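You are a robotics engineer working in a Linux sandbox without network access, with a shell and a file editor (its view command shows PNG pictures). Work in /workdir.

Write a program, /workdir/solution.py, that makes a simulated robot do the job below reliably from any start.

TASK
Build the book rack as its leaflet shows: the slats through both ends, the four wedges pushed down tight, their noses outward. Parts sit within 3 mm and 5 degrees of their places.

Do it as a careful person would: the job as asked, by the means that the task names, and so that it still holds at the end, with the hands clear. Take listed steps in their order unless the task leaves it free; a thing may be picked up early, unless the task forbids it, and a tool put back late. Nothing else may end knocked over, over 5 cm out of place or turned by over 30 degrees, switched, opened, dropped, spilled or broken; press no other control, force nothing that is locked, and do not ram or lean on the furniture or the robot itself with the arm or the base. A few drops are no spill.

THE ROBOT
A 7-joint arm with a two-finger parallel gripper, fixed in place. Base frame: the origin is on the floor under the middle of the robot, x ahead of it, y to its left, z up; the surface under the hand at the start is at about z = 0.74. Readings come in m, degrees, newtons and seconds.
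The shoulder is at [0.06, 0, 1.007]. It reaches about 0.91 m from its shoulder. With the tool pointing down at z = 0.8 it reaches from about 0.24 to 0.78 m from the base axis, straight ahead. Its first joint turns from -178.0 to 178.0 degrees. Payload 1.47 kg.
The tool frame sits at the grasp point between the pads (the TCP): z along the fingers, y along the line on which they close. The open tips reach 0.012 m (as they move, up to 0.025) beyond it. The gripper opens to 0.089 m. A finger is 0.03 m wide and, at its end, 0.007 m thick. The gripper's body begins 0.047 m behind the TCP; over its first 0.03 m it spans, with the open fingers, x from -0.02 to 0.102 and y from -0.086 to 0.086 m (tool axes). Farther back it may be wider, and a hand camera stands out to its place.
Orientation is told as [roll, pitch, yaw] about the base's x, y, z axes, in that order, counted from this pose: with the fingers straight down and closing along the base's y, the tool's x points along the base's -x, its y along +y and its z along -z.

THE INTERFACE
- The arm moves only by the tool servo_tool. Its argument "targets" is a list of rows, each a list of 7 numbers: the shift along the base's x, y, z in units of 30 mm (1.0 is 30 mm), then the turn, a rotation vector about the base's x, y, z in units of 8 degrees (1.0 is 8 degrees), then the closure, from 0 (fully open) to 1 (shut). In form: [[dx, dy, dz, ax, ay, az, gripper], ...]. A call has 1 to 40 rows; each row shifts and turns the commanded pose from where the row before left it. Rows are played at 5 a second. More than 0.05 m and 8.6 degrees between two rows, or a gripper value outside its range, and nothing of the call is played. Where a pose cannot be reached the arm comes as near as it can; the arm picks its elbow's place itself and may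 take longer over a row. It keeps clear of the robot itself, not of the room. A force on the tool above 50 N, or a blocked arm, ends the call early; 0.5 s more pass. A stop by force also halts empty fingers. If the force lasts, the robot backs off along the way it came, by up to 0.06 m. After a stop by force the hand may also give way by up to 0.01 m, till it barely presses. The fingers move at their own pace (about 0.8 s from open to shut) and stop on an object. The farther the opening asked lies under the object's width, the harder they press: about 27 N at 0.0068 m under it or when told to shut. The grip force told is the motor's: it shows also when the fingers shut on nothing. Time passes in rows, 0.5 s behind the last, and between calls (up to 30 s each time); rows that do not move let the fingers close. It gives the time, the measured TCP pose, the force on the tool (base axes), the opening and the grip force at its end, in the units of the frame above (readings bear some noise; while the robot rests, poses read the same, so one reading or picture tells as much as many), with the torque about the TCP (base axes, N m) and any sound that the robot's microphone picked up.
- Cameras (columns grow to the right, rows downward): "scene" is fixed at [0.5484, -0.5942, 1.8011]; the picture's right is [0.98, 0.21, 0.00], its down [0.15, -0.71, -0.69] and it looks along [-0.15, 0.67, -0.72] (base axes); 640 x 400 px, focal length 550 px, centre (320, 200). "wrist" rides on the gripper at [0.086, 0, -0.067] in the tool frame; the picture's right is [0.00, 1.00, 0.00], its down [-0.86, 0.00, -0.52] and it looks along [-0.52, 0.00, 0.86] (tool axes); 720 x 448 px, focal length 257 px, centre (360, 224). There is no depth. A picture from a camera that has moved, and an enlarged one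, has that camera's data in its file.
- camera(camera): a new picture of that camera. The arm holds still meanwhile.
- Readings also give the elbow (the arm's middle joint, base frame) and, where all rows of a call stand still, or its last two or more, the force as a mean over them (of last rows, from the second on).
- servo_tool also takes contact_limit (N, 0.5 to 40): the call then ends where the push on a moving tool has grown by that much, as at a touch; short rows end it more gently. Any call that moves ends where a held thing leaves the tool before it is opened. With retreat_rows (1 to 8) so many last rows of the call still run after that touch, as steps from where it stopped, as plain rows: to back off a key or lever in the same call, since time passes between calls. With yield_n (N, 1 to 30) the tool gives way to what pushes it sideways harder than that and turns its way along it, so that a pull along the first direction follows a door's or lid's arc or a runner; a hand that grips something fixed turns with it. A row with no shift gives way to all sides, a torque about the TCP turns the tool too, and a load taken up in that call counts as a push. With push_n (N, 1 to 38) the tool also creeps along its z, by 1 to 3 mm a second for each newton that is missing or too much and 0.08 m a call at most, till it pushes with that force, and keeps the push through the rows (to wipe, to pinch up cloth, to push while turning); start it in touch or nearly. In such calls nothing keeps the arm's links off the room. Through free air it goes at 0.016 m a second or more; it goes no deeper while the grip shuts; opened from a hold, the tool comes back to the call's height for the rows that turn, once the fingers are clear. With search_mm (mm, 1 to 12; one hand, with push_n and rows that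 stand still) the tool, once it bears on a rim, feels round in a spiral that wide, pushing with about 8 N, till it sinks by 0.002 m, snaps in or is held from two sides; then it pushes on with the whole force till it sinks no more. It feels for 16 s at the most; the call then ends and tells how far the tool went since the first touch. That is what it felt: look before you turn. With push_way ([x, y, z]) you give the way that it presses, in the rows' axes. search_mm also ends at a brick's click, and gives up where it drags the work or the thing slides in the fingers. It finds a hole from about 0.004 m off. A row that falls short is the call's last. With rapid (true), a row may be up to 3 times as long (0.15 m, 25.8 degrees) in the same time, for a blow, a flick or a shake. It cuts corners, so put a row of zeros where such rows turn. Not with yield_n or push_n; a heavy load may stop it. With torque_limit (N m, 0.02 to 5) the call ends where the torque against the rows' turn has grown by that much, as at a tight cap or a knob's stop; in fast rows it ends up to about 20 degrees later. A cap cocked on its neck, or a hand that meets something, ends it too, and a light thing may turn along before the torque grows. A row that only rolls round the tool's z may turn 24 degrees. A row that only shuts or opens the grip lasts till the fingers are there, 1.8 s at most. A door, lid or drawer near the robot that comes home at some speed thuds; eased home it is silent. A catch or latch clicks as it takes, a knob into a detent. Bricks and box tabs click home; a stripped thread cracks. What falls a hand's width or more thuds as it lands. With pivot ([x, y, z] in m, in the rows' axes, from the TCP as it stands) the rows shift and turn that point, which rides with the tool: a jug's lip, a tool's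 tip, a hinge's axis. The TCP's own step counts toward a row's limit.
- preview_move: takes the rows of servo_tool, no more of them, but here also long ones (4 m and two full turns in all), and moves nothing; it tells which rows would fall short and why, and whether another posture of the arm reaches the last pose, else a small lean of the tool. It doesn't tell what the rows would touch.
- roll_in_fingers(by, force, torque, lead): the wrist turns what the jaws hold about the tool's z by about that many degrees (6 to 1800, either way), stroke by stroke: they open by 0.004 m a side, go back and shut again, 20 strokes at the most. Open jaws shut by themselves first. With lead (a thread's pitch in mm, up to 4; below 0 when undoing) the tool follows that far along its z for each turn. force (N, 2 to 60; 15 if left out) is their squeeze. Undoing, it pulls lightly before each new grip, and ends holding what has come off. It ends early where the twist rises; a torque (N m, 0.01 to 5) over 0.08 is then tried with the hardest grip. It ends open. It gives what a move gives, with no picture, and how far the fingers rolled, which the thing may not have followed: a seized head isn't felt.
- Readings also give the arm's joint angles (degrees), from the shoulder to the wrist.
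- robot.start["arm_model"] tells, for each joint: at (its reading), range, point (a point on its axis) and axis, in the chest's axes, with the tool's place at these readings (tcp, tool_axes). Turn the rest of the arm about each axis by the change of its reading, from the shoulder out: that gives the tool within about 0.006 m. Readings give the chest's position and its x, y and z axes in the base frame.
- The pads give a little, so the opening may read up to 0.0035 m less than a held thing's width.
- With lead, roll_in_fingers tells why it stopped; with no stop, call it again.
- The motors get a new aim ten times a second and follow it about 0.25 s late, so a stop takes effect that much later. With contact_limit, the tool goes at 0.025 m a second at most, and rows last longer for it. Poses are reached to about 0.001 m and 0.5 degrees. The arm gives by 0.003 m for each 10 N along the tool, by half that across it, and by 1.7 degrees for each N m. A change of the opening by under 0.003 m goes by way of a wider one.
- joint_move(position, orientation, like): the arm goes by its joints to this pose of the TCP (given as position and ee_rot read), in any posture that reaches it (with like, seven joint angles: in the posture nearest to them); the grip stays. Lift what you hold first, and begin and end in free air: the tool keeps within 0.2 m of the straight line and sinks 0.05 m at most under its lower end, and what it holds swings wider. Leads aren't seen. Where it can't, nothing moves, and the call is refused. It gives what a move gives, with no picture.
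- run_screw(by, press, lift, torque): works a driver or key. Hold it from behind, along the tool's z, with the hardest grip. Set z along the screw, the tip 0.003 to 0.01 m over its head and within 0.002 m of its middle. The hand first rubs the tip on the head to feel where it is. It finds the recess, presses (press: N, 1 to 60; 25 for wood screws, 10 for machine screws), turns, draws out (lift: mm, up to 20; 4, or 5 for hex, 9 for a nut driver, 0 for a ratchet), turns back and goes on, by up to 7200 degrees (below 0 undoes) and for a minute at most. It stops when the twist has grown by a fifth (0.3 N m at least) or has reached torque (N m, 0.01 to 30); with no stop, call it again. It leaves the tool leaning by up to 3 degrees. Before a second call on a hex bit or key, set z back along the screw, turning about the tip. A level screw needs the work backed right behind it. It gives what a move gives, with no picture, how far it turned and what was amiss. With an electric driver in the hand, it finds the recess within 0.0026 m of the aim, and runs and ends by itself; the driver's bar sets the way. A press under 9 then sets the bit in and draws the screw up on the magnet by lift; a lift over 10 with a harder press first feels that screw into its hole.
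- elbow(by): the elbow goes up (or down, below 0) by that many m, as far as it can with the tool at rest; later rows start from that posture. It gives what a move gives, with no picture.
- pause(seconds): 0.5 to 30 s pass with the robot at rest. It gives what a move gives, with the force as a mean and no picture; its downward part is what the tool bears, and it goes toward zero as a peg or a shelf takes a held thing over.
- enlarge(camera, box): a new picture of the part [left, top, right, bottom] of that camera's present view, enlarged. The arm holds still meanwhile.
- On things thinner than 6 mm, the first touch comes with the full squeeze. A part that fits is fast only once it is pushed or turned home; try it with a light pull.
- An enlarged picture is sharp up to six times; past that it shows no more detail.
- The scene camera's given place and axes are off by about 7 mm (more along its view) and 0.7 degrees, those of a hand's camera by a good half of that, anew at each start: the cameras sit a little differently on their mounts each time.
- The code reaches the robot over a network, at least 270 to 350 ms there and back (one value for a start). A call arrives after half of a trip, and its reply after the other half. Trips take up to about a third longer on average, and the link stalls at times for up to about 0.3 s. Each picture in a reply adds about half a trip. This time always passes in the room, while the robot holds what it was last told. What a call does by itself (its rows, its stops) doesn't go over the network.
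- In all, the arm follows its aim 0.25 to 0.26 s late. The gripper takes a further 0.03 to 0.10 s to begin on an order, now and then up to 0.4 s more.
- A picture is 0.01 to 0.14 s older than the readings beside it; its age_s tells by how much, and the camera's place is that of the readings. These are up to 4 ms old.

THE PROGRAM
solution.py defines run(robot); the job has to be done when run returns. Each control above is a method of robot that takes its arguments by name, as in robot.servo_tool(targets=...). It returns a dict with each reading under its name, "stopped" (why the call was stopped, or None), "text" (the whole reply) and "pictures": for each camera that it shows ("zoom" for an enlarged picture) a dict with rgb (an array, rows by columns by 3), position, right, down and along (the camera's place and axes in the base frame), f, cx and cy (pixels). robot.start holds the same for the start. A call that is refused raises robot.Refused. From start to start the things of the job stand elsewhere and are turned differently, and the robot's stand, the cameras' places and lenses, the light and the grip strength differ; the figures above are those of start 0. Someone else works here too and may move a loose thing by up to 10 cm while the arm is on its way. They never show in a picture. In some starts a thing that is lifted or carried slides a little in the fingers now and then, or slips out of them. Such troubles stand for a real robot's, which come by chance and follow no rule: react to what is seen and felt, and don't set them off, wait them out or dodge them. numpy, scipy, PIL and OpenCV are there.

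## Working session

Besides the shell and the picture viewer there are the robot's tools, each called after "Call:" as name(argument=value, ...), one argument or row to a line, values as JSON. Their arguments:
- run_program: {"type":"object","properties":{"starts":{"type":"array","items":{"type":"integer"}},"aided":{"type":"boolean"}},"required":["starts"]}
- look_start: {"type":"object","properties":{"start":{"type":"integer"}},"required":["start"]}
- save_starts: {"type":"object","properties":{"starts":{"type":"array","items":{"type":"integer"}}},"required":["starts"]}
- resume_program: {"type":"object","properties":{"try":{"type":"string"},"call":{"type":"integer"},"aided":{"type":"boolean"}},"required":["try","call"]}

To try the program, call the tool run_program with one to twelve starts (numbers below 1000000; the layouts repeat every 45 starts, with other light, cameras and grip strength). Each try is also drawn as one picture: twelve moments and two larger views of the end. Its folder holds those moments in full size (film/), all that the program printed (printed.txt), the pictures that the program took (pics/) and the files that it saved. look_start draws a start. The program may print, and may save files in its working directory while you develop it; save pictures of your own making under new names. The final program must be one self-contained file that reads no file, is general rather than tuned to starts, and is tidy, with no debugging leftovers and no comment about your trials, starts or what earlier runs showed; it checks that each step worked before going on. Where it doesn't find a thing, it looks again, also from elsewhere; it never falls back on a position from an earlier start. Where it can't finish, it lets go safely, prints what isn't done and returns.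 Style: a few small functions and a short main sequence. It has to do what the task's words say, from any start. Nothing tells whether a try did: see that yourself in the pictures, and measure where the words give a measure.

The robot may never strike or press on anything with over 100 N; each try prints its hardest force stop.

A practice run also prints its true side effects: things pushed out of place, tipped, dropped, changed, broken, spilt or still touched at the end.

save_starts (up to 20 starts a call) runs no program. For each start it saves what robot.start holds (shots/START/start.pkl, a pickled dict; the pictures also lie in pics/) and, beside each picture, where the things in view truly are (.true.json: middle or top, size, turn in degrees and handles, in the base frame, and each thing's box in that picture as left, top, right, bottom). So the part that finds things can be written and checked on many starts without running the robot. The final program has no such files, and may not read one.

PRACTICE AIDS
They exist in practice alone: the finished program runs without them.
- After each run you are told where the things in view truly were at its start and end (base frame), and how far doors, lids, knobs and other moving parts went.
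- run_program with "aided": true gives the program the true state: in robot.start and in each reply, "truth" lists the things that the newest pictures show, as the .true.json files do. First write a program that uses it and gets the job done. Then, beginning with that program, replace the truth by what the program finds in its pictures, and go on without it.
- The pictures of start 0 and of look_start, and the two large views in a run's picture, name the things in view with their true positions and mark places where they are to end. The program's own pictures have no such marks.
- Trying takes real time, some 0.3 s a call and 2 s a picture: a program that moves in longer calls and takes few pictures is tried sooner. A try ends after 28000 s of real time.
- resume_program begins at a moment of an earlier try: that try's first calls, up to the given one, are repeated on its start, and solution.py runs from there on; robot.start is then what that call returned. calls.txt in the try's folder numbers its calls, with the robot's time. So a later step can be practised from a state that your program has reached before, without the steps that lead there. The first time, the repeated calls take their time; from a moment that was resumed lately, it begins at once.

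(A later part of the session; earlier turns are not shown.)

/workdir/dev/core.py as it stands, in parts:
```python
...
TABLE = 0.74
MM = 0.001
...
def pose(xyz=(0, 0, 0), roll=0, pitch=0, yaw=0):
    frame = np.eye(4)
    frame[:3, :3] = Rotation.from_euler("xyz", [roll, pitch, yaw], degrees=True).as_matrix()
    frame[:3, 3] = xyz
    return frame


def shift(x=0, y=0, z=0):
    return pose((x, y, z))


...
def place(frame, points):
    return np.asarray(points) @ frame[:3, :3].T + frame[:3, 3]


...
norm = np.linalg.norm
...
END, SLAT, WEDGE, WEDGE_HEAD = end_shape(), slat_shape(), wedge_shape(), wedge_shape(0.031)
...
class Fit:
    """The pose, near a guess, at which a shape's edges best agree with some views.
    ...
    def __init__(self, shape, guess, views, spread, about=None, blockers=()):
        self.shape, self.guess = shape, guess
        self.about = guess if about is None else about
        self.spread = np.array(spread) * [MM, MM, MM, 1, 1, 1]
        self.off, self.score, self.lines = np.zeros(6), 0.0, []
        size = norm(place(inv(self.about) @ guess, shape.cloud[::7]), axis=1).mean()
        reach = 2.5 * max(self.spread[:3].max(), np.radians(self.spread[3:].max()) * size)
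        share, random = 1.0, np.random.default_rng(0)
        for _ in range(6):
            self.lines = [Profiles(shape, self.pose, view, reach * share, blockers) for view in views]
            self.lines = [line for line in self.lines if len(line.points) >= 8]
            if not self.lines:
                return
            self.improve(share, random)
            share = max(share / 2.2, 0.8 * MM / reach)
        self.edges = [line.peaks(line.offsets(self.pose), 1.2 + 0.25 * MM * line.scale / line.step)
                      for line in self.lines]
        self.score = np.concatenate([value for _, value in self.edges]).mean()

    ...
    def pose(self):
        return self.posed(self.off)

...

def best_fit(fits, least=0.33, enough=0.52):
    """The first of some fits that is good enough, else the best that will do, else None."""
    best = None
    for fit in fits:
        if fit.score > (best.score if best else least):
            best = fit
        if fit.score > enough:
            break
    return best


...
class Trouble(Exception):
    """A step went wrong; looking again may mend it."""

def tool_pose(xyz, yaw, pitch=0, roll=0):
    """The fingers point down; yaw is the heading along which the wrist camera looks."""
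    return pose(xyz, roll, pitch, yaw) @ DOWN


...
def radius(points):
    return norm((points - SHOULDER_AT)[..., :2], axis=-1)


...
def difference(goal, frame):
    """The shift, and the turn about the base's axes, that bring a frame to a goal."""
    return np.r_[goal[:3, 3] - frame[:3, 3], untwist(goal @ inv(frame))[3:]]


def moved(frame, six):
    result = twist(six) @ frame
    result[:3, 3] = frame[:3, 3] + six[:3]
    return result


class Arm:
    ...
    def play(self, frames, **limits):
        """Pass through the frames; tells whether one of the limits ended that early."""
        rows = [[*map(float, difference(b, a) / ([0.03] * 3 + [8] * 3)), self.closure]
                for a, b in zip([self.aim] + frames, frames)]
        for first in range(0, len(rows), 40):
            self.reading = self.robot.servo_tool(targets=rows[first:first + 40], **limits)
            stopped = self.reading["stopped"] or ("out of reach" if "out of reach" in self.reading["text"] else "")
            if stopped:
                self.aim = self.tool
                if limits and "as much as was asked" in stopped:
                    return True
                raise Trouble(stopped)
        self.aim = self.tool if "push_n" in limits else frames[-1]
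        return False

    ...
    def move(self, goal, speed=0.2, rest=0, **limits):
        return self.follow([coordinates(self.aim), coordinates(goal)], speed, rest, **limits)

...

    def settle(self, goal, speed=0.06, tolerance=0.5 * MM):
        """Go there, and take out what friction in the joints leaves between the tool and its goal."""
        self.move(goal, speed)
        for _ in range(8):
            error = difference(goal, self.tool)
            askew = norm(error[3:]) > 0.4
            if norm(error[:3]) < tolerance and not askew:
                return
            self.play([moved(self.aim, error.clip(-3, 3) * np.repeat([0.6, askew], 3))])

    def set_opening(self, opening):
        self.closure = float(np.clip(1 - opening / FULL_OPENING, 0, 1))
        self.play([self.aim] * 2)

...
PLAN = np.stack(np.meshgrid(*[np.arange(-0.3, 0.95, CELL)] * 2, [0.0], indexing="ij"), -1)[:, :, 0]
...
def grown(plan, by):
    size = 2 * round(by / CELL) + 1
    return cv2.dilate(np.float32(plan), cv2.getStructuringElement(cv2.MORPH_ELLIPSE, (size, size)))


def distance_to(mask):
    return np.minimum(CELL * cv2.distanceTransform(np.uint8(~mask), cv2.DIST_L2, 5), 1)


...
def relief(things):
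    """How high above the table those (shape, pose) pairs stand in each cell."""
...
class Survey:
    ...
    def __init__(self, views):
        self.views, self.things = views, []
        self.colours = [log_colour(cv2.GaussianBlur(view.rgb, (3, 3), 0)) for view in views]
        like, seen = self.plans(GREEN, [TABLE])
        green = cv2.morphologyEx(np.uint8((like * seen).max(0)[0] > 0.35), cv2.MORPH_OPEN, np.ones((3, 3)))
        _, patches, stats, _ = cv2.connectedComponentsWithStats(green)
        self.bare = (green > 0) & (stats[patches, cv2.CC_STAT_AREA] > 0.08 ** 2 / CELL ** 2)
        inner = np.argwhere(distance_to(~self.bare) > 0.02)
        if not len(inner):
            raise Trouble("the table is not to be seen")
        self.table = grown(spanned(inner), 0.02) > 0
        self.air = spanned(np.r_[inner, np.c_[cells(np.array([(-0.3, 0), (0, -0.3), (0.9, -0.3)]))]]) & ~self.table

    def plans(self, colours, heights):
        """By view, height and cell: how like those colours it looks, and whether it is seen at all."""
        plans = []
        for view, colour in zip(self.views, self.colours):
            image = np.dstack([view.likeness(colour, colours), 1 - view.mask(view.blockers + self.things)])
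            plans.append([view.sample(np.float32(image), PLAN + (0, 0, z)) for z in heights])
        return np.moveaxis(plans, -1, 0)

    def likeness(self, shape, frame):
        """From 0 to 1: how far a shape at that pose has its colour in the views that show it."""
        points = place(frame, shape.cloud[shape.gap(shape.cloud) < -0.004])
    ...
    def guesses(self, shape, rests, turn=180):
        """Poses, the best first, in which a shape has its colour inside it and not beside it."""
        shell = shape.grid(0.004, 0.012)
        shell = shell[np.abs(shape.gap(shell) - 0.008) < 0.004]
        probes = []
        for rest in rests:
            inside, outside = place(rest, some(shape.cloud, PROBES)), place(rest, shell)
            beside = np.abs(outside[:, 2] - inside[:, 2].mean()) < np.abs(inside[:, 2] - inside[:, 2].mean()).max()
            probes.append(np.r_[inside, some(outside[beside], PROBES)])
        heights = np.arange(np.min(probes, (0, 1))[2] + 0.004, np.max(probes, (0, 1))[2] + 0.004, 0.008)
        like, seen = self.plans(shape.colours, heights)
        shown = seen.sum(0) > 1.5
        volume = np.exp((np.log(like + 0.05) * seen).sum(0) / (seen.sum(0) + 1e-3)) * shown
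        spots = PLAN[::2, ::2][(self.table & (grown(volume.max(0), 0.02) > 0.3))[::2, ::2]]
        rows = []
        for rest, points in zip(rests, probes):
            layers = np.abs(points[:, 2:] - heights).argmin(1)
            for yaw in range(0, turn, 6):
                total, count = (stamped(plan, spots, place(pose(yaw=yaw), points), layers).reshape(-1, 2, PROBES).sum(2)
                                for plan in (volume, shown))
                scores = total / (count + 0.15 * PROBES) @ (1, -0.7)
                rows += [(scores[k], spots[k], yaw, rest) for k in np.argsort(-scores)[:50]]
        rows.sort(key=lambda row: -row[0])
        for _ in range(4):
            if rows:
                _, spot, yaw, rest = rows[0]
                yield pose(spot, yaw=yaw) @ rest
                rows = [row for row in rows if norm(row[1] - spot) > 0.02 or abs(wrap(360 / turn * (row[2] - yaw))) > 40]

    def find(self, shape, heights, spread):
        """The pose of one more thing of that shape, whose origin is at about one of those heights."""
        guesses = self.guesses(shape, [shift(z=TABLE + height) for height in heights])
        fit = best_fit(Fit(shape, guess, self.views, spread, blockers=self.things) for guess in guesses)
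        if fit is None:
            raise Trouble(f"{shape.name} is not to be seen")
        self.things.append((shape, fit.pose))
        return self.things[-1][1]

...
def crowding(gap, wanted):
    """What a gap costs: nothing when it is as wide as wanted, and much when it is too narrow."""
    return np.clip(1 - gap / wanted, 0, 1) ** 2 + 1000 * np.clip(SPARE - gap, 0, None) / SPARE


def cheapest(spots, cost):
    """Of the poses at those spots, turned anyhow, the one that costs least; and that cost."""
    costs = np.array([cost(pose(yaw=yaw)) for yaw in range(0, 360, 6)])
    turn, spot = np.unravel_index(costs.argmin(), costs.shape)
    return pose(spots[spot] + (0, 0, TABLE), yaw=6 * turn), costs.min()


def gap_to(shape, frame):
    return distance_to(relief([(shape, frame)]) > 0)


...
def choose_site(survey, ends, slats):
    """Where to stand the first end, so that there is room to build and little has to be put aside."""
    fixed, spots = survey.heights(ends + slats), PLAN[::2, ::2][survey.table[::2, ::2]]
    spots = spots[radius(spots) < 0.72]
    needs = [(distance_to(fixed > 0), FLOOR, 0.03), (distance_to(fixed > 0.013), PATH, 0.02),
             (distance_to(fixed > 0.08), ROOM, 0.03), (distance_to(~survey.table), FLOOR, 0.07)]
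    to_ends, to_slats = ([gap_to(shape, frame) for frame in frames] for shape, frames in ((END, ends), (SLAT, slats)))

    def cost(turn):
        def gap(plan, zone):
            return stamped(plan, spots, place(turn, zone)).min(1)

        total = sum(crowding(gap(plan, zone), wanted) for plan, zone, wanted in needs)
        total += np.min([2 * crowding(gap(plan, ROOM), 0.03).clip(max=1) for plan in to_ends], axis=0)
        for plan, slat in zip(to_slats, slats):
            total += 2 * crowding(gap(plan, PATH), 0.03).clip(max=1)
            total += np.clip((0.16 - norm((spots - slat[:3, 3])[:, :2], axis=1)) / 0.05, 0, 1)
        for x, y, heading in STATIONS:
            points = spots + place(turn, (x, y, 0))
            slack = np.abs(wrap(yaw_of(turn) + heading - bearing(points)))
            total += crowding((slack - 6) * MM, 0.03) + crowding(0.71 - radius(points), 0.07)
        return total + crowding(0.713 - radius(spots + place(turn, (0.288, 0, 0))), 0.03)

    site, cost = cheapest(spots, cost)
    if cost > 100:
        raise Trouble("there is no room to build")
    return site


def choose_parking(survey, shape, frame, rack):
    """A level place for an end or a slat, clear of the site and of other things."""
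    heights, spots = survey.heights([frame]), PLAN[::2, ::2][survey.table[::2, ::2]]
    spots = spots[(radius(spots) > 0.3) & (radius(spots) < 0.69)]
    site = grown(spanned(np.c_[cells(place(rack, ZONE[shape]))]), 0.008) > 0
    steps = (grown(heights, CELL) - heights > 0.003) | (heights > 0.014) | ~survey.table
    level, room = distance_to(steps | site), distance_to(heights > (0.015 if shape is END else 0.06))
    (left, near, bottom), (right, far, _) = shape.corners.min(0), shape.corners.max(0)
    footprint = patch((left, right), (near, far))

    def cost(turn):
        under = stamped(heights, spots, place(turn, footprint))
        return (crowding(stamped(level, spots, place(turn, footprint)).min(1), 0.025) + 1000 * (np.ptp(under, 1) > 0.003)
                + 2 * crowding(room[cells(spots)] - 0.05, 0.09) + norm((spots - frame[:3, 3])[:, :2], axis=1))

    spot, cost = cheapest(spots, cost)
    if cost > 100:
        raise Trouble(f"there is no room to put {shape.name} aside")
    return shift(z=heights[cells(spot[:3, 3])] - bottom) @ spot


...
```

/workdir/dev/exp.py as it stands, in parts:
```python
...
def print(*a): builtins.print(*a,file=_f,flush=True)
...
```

View /workdir/runs/031_start11/film.png

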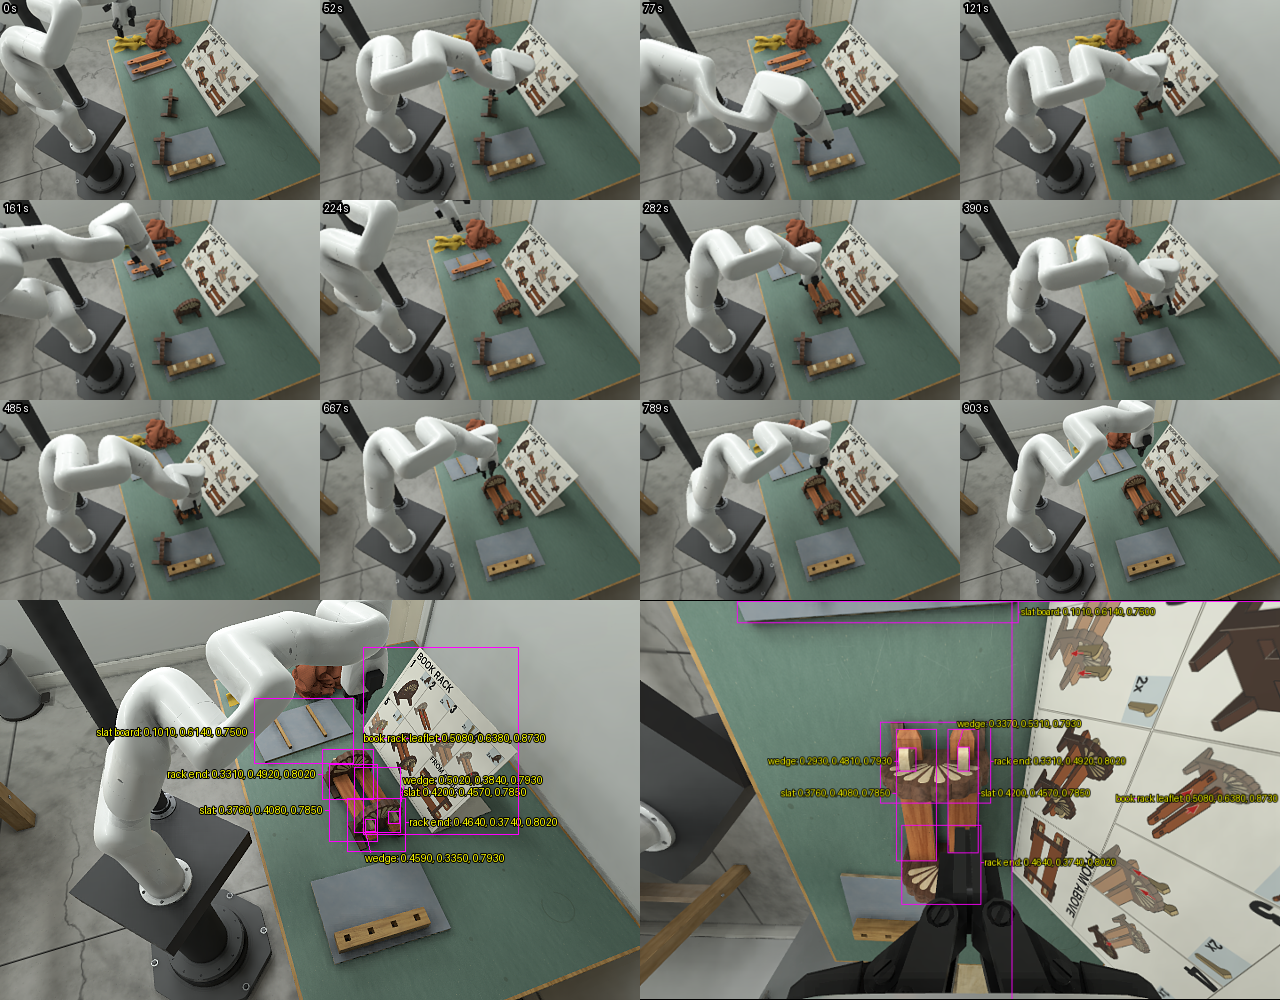

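```bash
cd /workdir/runs/031_start11; cut -c1-200 log.txt | tail -n +151 | grep -v "joint 0\|route\|limit': 6"; ls -la --time-style=full-iso . | grep -v "fit0\|survey\|state"; du -sh .; df -h /workdir | tail -1
```

```text
   c330 t579 servo 4 {'contact_limit': 3} at [283.4 534.8 823.4] [-0.4, 0.4, -131.8] F [-0.4, -0.9, -2.4]  w 0.0179 stopped in row 4: the force on the tool changed by as much as was asked; the command
> look_around 0 c335
   survey end 0.47 end 0.50 end 0.18 end 0.18 end 0.47 end 0.18 end 0.18 end 0.17 holder 0.57 board 0.59 | t611
   ends [464. 374.2 740.7 -0.1 -0.3 138.4] [331.5 491.9 740.8 -0.2 -0.1 -41.8] slats wedges 2
> fit_wedge 1 -1 c348
 > pick a wedge [595. 145.7 814.4 0. 0. -47.3] c348
   fit 52 a wedge 0.62 off [-0.8 0.6 0.2 -0. -0.3 0.1] pose [594.9 146.7 814.6 -0. -0.3 -47.2]
   held: width 0.0118 grip 27.4 [-21.5 0. -2. 180. 0. -0. ]
 > carry [280.6 493.7 895.9 0.2 0.1 138.2] c361
   fit 53 a wedge 0.54 off [ 0.4 0.2 -0.1 -0.1 -0. 0. ] pose [280.9 494. 895.9 0. 0.1 138.2]
   fit 54 an end 0.69 off [-0.6 -0.2 -0. 0.1 0.1 -0. ] pose [330.9 492.1 740.8 -0.1 -0. -41.8]
   fit 55 a slat 0.55 off [ 0.3 -0.1 -0.1 -0. -0.1 0. ] pose [375.1 408.5 785.8 0.1 -0.1 138.2]
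   fit 56 a wedge 0.59 off [ 0.2 -0. 0.6 -0. -0.2 0. ] pose [301. 475.3 860.8 -0. -0. 138.2]
   fit 57 a slat 0.67 off [ 0.1 0. -0. -0. -0. -0.1] pose [375.1 408.6 785.7 0.1 -0.1 138.1]
   c372 t661 servo 6 {'contact_limit': 3} at [285.5 488.5 844. ] [-0.1, -0.2, -41.8] F [-1.2, 0.1, -0.4]  w 0.0118  
   c373 t663 servo 6 {'contact_limit': 4} at [285.8 488.4 828.3] [0.0, -0.2, -41.7] F [-1.2, 1.9, 0.7]  w 0.0118  
 > press [302.3 473.7 825.7 0.1 0. 138.2] c375
   c378 t672 servo 10 {'push_n': 1.5} at [286.5 488.6 851.1] [-0.1, -0.2, -41.7] F [-0.1, -0.1, 0.4] [-0.11, 0.04, -0.15] w 0.0  
   c379 t675 servo 10 {'push_n': 1.5} at [286.8 488.4 849.2] [0.0, -0.2, -41.7] F [-0.1, -0.3, 1.3] [0.14, -0.25, 1.26] w 0.0  
> look_around 0 c380
   survey end 0.20 end 0.49 end 0.23 end 0.17 end 0.20 end 0.17 end 0.21 end 0.47 holder 0.59 board 0.57 | t700
   ends [464. 374.1 740.7 -0.2 -0.5 138.7] [331.2 491.1 740.9 -0.3 -0. -41.4] slats wedges 1
> fit_wedge 1 1 c393
 > pick a wedge [635.6 183.2 814.7 0. 0. -47.2] c393
   fit 58 a wedge 0.64 off [-0.9 0.9 0.2 -0.1 -0.3 -0.2] pose [635.6 184.4 814.9 -0.1 -0.3 -47.4]
   held: width 0.0121 grip 27.6 [-21.5 0. -2. 180. 0. -0. ]
 > carry [324.3 542.4 895.6 0.3 0. 138.6] c407
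   fit 59 a wedge 0.57 off [-0.1 0.1 -1.1 -0. -0.6 0.1] pose [324. 543.1 895.3 0.3 -0.6 138.6]
   fit 60 an end 0.68 off [-0.7 0.5 0. 0.1 -0.2 -0.1] pose [331. 491.9 740.9 -0.2 -0.3 -41.5]
   fit 61 a slat 0.57 off [-0.2 0. -0.3 -0. -0.2 -0.1] pose [419.6 457.8 785.9 0.2 0.1 138.4]
   fit 62 a wedge 0.58 off [ 0.3 -0. 0.3 -0. 0. -0. ] pose [344.7 525.3 860.1 0.1 0.1 138.6]
   fit 63 a slat 0.65 off [ 0.3 0.2 0.1 -0. 0.1 0. ] pose [419.2 457.9 786. 0.2 0.1 138.4]
   c433 t768 servo 6 {'contact_limit': 3} at [329.4 538.5 853.8] [-0.1, -0.7, -41.4] F [-0.4, -0.5, -0.7]  w 0.0121 stopped in row 4: the force on the tool changed by as much as was asked; the command
   fit 64 a wedge 0.59 off [0.5 0. 0.5 0. 0.1 0. ] pose [343.7 524.1 860.6 0.1 0.2 138.6]
   fit 65 a slat 0.64 off [-0.3 0.1 -0.1 -0. -0.1 -0. ] pose [419.4 457.6 785.9 0.2 0.1 138.4]
   c446 t782 servo 6 {'contact_limit': 3} at [328.7 538.5 844. ] [-0.1, -0.7, -41.4] F [-0.5, 0.3, 0.0]  w 0.0121  
   c447 t784 servo 6 {'contact_limit': 4} at [330. 537.7 829. ] [-0.1, -0.7, -41.4] F [-0.6, 0.1, -0.1]  w 0.0121  
 > press [346. 523.1 825.6 0.2 0.3 138.5] c449
   c453 t794 servo 10 {'push_n': 1.5} at [329.5 537.5 850.4] [0.1, -0.3, -41.5] F [-0.5, -0.4, 0.1] [0.11, 0.13, 0.04] w 0.0  
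> look_around 0 c454
   survey end 0.47 end 0.49 end 0.17 end 0.23 end 0.47 end 0.17 end 0.24 end 0.18 holder 0.62 board 0.57 | t819
   ends [464.2 373.8 740.8 -0. -0.3 138.6] [331.2 491.3 741. -0.3 0.1 -41.4] slats wedges 0
> tighten c467
   fit 66 an end 0.69 off [-0.1 -0.4 -0.1 0. 0. -0.2] pose [464.6 374. 740.6 -0. -0.2 138.4]
 > press [493.4 392.4 825.4 0. 0.2 -41.6] c470
   c474 t844 servo 10 {'push_n': 1.5} at [509.4 377.8 850.8] [0.1, 0.1, 138.3] F [-0.4, 0.6, -0.6] [0.22, 0.15, 0.07] w 0.0002  
   c475 t846 servo 10 {'push_n': 1.5} at [509.9 378.2 849.3] [0.1, 0.1, 138.4] F [0.5, -0.4, 0.4] [0.09, -0.12, 1.08] w 0.0002  
   fit 67 an end 0.70 off [ 0. 0.3 0. 0. 0.1 -0. ] pose [464.3 373.8 740.6 0. -0.2 138.4]
 > press [449.3 343. 825.4 -0. 0.2 -41.6] c480
   c484 t861 servo 10 {'push_n': 1.5} at [464.9 328.9 849.5] [0.0, -0.4, 138.4] F [0.4, 0.6, 1.1] [0.18, 0.05, -0.09] w 0.0002  
   fit 68 an end 0.68 off [-0.7 0. -0.1 0.2 -0.2 -0.2] pose [330.7 491.8 740.9 -0.1 -0.1 -41.6]
 > press [302.1 473.3 825.8 0.1 0.1 138.4] c489
   c493 t881 servo 10 {'push_n': 1.5} at [285.9 488. 851.7] [-0.1, -0.2, -41.5] F [-0.1, 0.0, 1.1] [0.14, 0.14, 0.07] w 0.0002  
   c494 t884 servo 10 {'push_n': 1.5} at [286.3 488.1 849.2] [-0.1, -0.2, -41.5] F [0.5, 0.0, 1.1] [0.14, 0.09, 1.13] w 0.0002  
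   fit 69 an end 0.68 off [ 0.1 0.2 -0. 0.1 -0.1 0.1] pose [330.9 491.8 740.8 -0. -0.1 -41.5]
 > press [345.9 522.7 825.6 0. 0.1 138.5] c499
   c503 t898 servo 10 {'push_n': 1.5} at [329.1 537.1 850.3] [0.1, -0.1, -41.5] F [-0.2, -0.4, -1.3] [0.07, 0.02, 0.01] w 0.0002  
PRINT The rack is built.
total 51092
drwxr-xr-x  4 agent agent    4096 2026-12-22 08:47:51.490088392 +0000 .
drwxr-xr-x 59 agent agent    4096 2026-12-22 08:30:39.250134749 +0000 ..
-rw-r--r--  1 agent agent   11104 1970-01-01 00:00:00.000000000 +0000 calls.txt
drwxr-xr-x  2 agent agent    4096 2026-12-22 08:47:51.426088395 +0000 film
-rw-r--r--  1 agent agent 1690428 1970-01-01 00:00:00.000000000 +0000 film.png
-rw-r--r--  1 agent agent   19044 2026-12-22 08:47:17.111913219 +0000 log.txt
drwxr-xr-x  2 agent agent   12288 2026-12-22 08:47:02.893069690 +0000 pics
-rw-r--r--  1 agent agent      19 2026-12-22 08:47:17.114089936 +0000 printed.txt
-rw-r--r--  1 agent agent      90 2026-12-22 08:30:39.257150945 +0000 solution.py
92M	.
/dev/vda        252G  2.7G   79G   4% /
```

```bash
cd /workdir/dev
python3 - <<'E'
s=open('p3_arm.py').read()
s=s.replace('''def tool_pose(''','''class Slip(Trouble):
    """The load has left the fingers."""


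def tool_pose(''',1)
s=s.replace('''                raise Trouble(stopped)
''','''                raise Slip("it slipped out of the fingers") if "left the tool" in stopped else Trouble(stopped)
''')
a=s.index('    def settle'); b=s.index('    def set_opening')
s=s[:a]+'''    def settle(self, goal, tolerance=(1, 1, 1)):
        """Take out what friction in the joints leaves between the tool and its goal; in mm along the tool's axes."""
        for _ in range(8):
            error = difference(goal, self.tool)
            askew = norm(error[3:]) > 0.6
            if (np.abs(error[:3] @ goal[:3, :3]) < np.array(tolerance) * MM).all() and not askew:
                return
            self.play([moved(self.aim, error * np.repeat([0.6, askew], 3))])

    def go(self, goal, tolerance=(1, 1, 1)):
        self.move(goal, 0.06)
        self.settle(goal, tolerance)

'''+s[b:]
open('p3_arm.py','w').write(s)

s=open('p2_vision.py').read()
s=s.replace('enough=0.52','enough=0.45')
open('p2_vision.py','w').write(s)

s=open('p4_survey.py').read()
s=s.replace('''& ~self.table

''','''& ~self.table
        self.known = self.bare | self.air

    def add(self, shape, frame):
        self.things.append((shape, frame))
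        self.known |= grown(relief(self.things[-1:]), 0.016) > 0
        return frame

    def remove(self, frame):
        self.things = [thing for thing in self.things if thing[1] is not frame]

''',1)
a=s.index('    def find(self')
s=s[:a]+'''    def find(self, shape, rests, spread, hints=(), turn=180):
        """The pose of one more thing of that shape, which is at one of the hints or lies in one of the rests."""
        hints = [hint for hint in hints if all(norm((hint - frame)[:3, 3]) > 0.02 for _, frame in self.things)]
        guesses = itertools.chain(hints, self.guesses(shape, [shift(z=TABLE) @ rest for rest in rests], turn))
        fit = best_fit(Fit(shape, guess, self.views, spread, blockers=self.things) for guess in guesses)
        if fit is None:
            raise Trouble(f"{shape.name} is not to be seen")
        return self.add(shape, fit.pose)

    def heights(self, without=()):
        """How high it is in each cell without the things at those poses. What is unknown rises steeply."""
        rest = [thing for thing in self.things if not any(thing[1] is frame for frame in without)]
        return np.maximum(relief(rest), np.minimum(3 * distance_to(self.known), 0.27))
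'''
s=s.replace('for _ in range(4):\n            if rows','for _ in range(6):\n            if rows')
open('p4_survey.py','w').write(s)

s=open('p5_plan.py').read()
a=s.index('def cheapest'); b=s.index('def gap_to')
s=s[:a]+'''def cheapest(allowed, cost):
    """Of the poses on the allowed cells, turned anyhow, the one that costs least; and that cost."""
    coarse, options = PLAN[::2, ::2][allowed[::2, ::2]], []
    costs = np.array([cost(coarse, pose(yaw=yaw)) for yaw in range(0, 360, 6)])
    for turn in np.argsort(costs.min(1))[:8]:
        spots = PLAN[allowed & (norm(PLAN - coarse[costs[turn].argmin()], axis=-1) < 0.02)]
        for yaw in 6 * turn + np.arange(-3, 3):
            fine = cost(spots, pose(yaw=yaw))
            options.append((pose(spots[fine.argmin()] + (0, 0, TABLE), yaw=yaw), fine.min()))
    return min(options, key=lambda option: option[1])


'''+s[b:]
s=s.replace('''    fixed, spots = survey.heights(ends + slats), PLAN[::2, ::2][survey.table[::2, ::2]]
    spots = spots[radius(spots) < 0.72]
''','''    fixed = survey.heights(ends + slats)
''')
s=s.replace('def cost(turn):','def cost(spots, turn):')
s=s.replace("crowding(0.713 - radius(spots + place(turn, (0.288, 0, 0))), 0.03)","crowding(0.742 - radius(spots + place(turn, (0.288, 0, 0))), 0.05)")
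s=s.replace("site, cost = cheapest(spots, cost)","site, cost = cheapest(survey.table & (radius(PLAN) < 0.72), cost)")
s=s.replace('''    heights, spots = survey.heights([frame]), PLAN[::2, ::2][survey.table[::2, ::2]]
    spots = spots[(radius(spots) > 0.3) & (radius(spots) < 0.69)]
''','''    heights = survey.heights([frame])
''')
s=s.replace("spot, cost = cheapest(spots, cost)","spot, cost = cheapest(survey.table & (np.abs(radius(PLAN) - 0.495) < 0.195), cost)")
open('p5_plan.py','w').write(s)
E
cat > /tmp/geo.py <<'E'
import sys; sys.path.insert(0,'/workdir/dev')
from core import *
np.set_printoptions(precision=1,suppress=True)
# nose rest: tangent from tip corner to the nose circle
P=WEDGE.corners[:,[0,2]]
for p in np.arange(70,110,.5):
    R=pose(pitch=p); z=place(R,WEDGE.corners)[:,2]; head=z[WEDGE.corners[:,2]>-.02].min(); tip=z[WEDGE.corners[:,2]<-.05].min()
    if abs(head-tip)<.0003: print(p,head*1e3,tip*1e3)
print(WEDGE.middle*1e3)
E
python3 build.py; python3 /tmp/geo.py
```

```text
75.0 -26.28670641134365 -26.382187137649318
[  8.5  -0.  -27.1]
```

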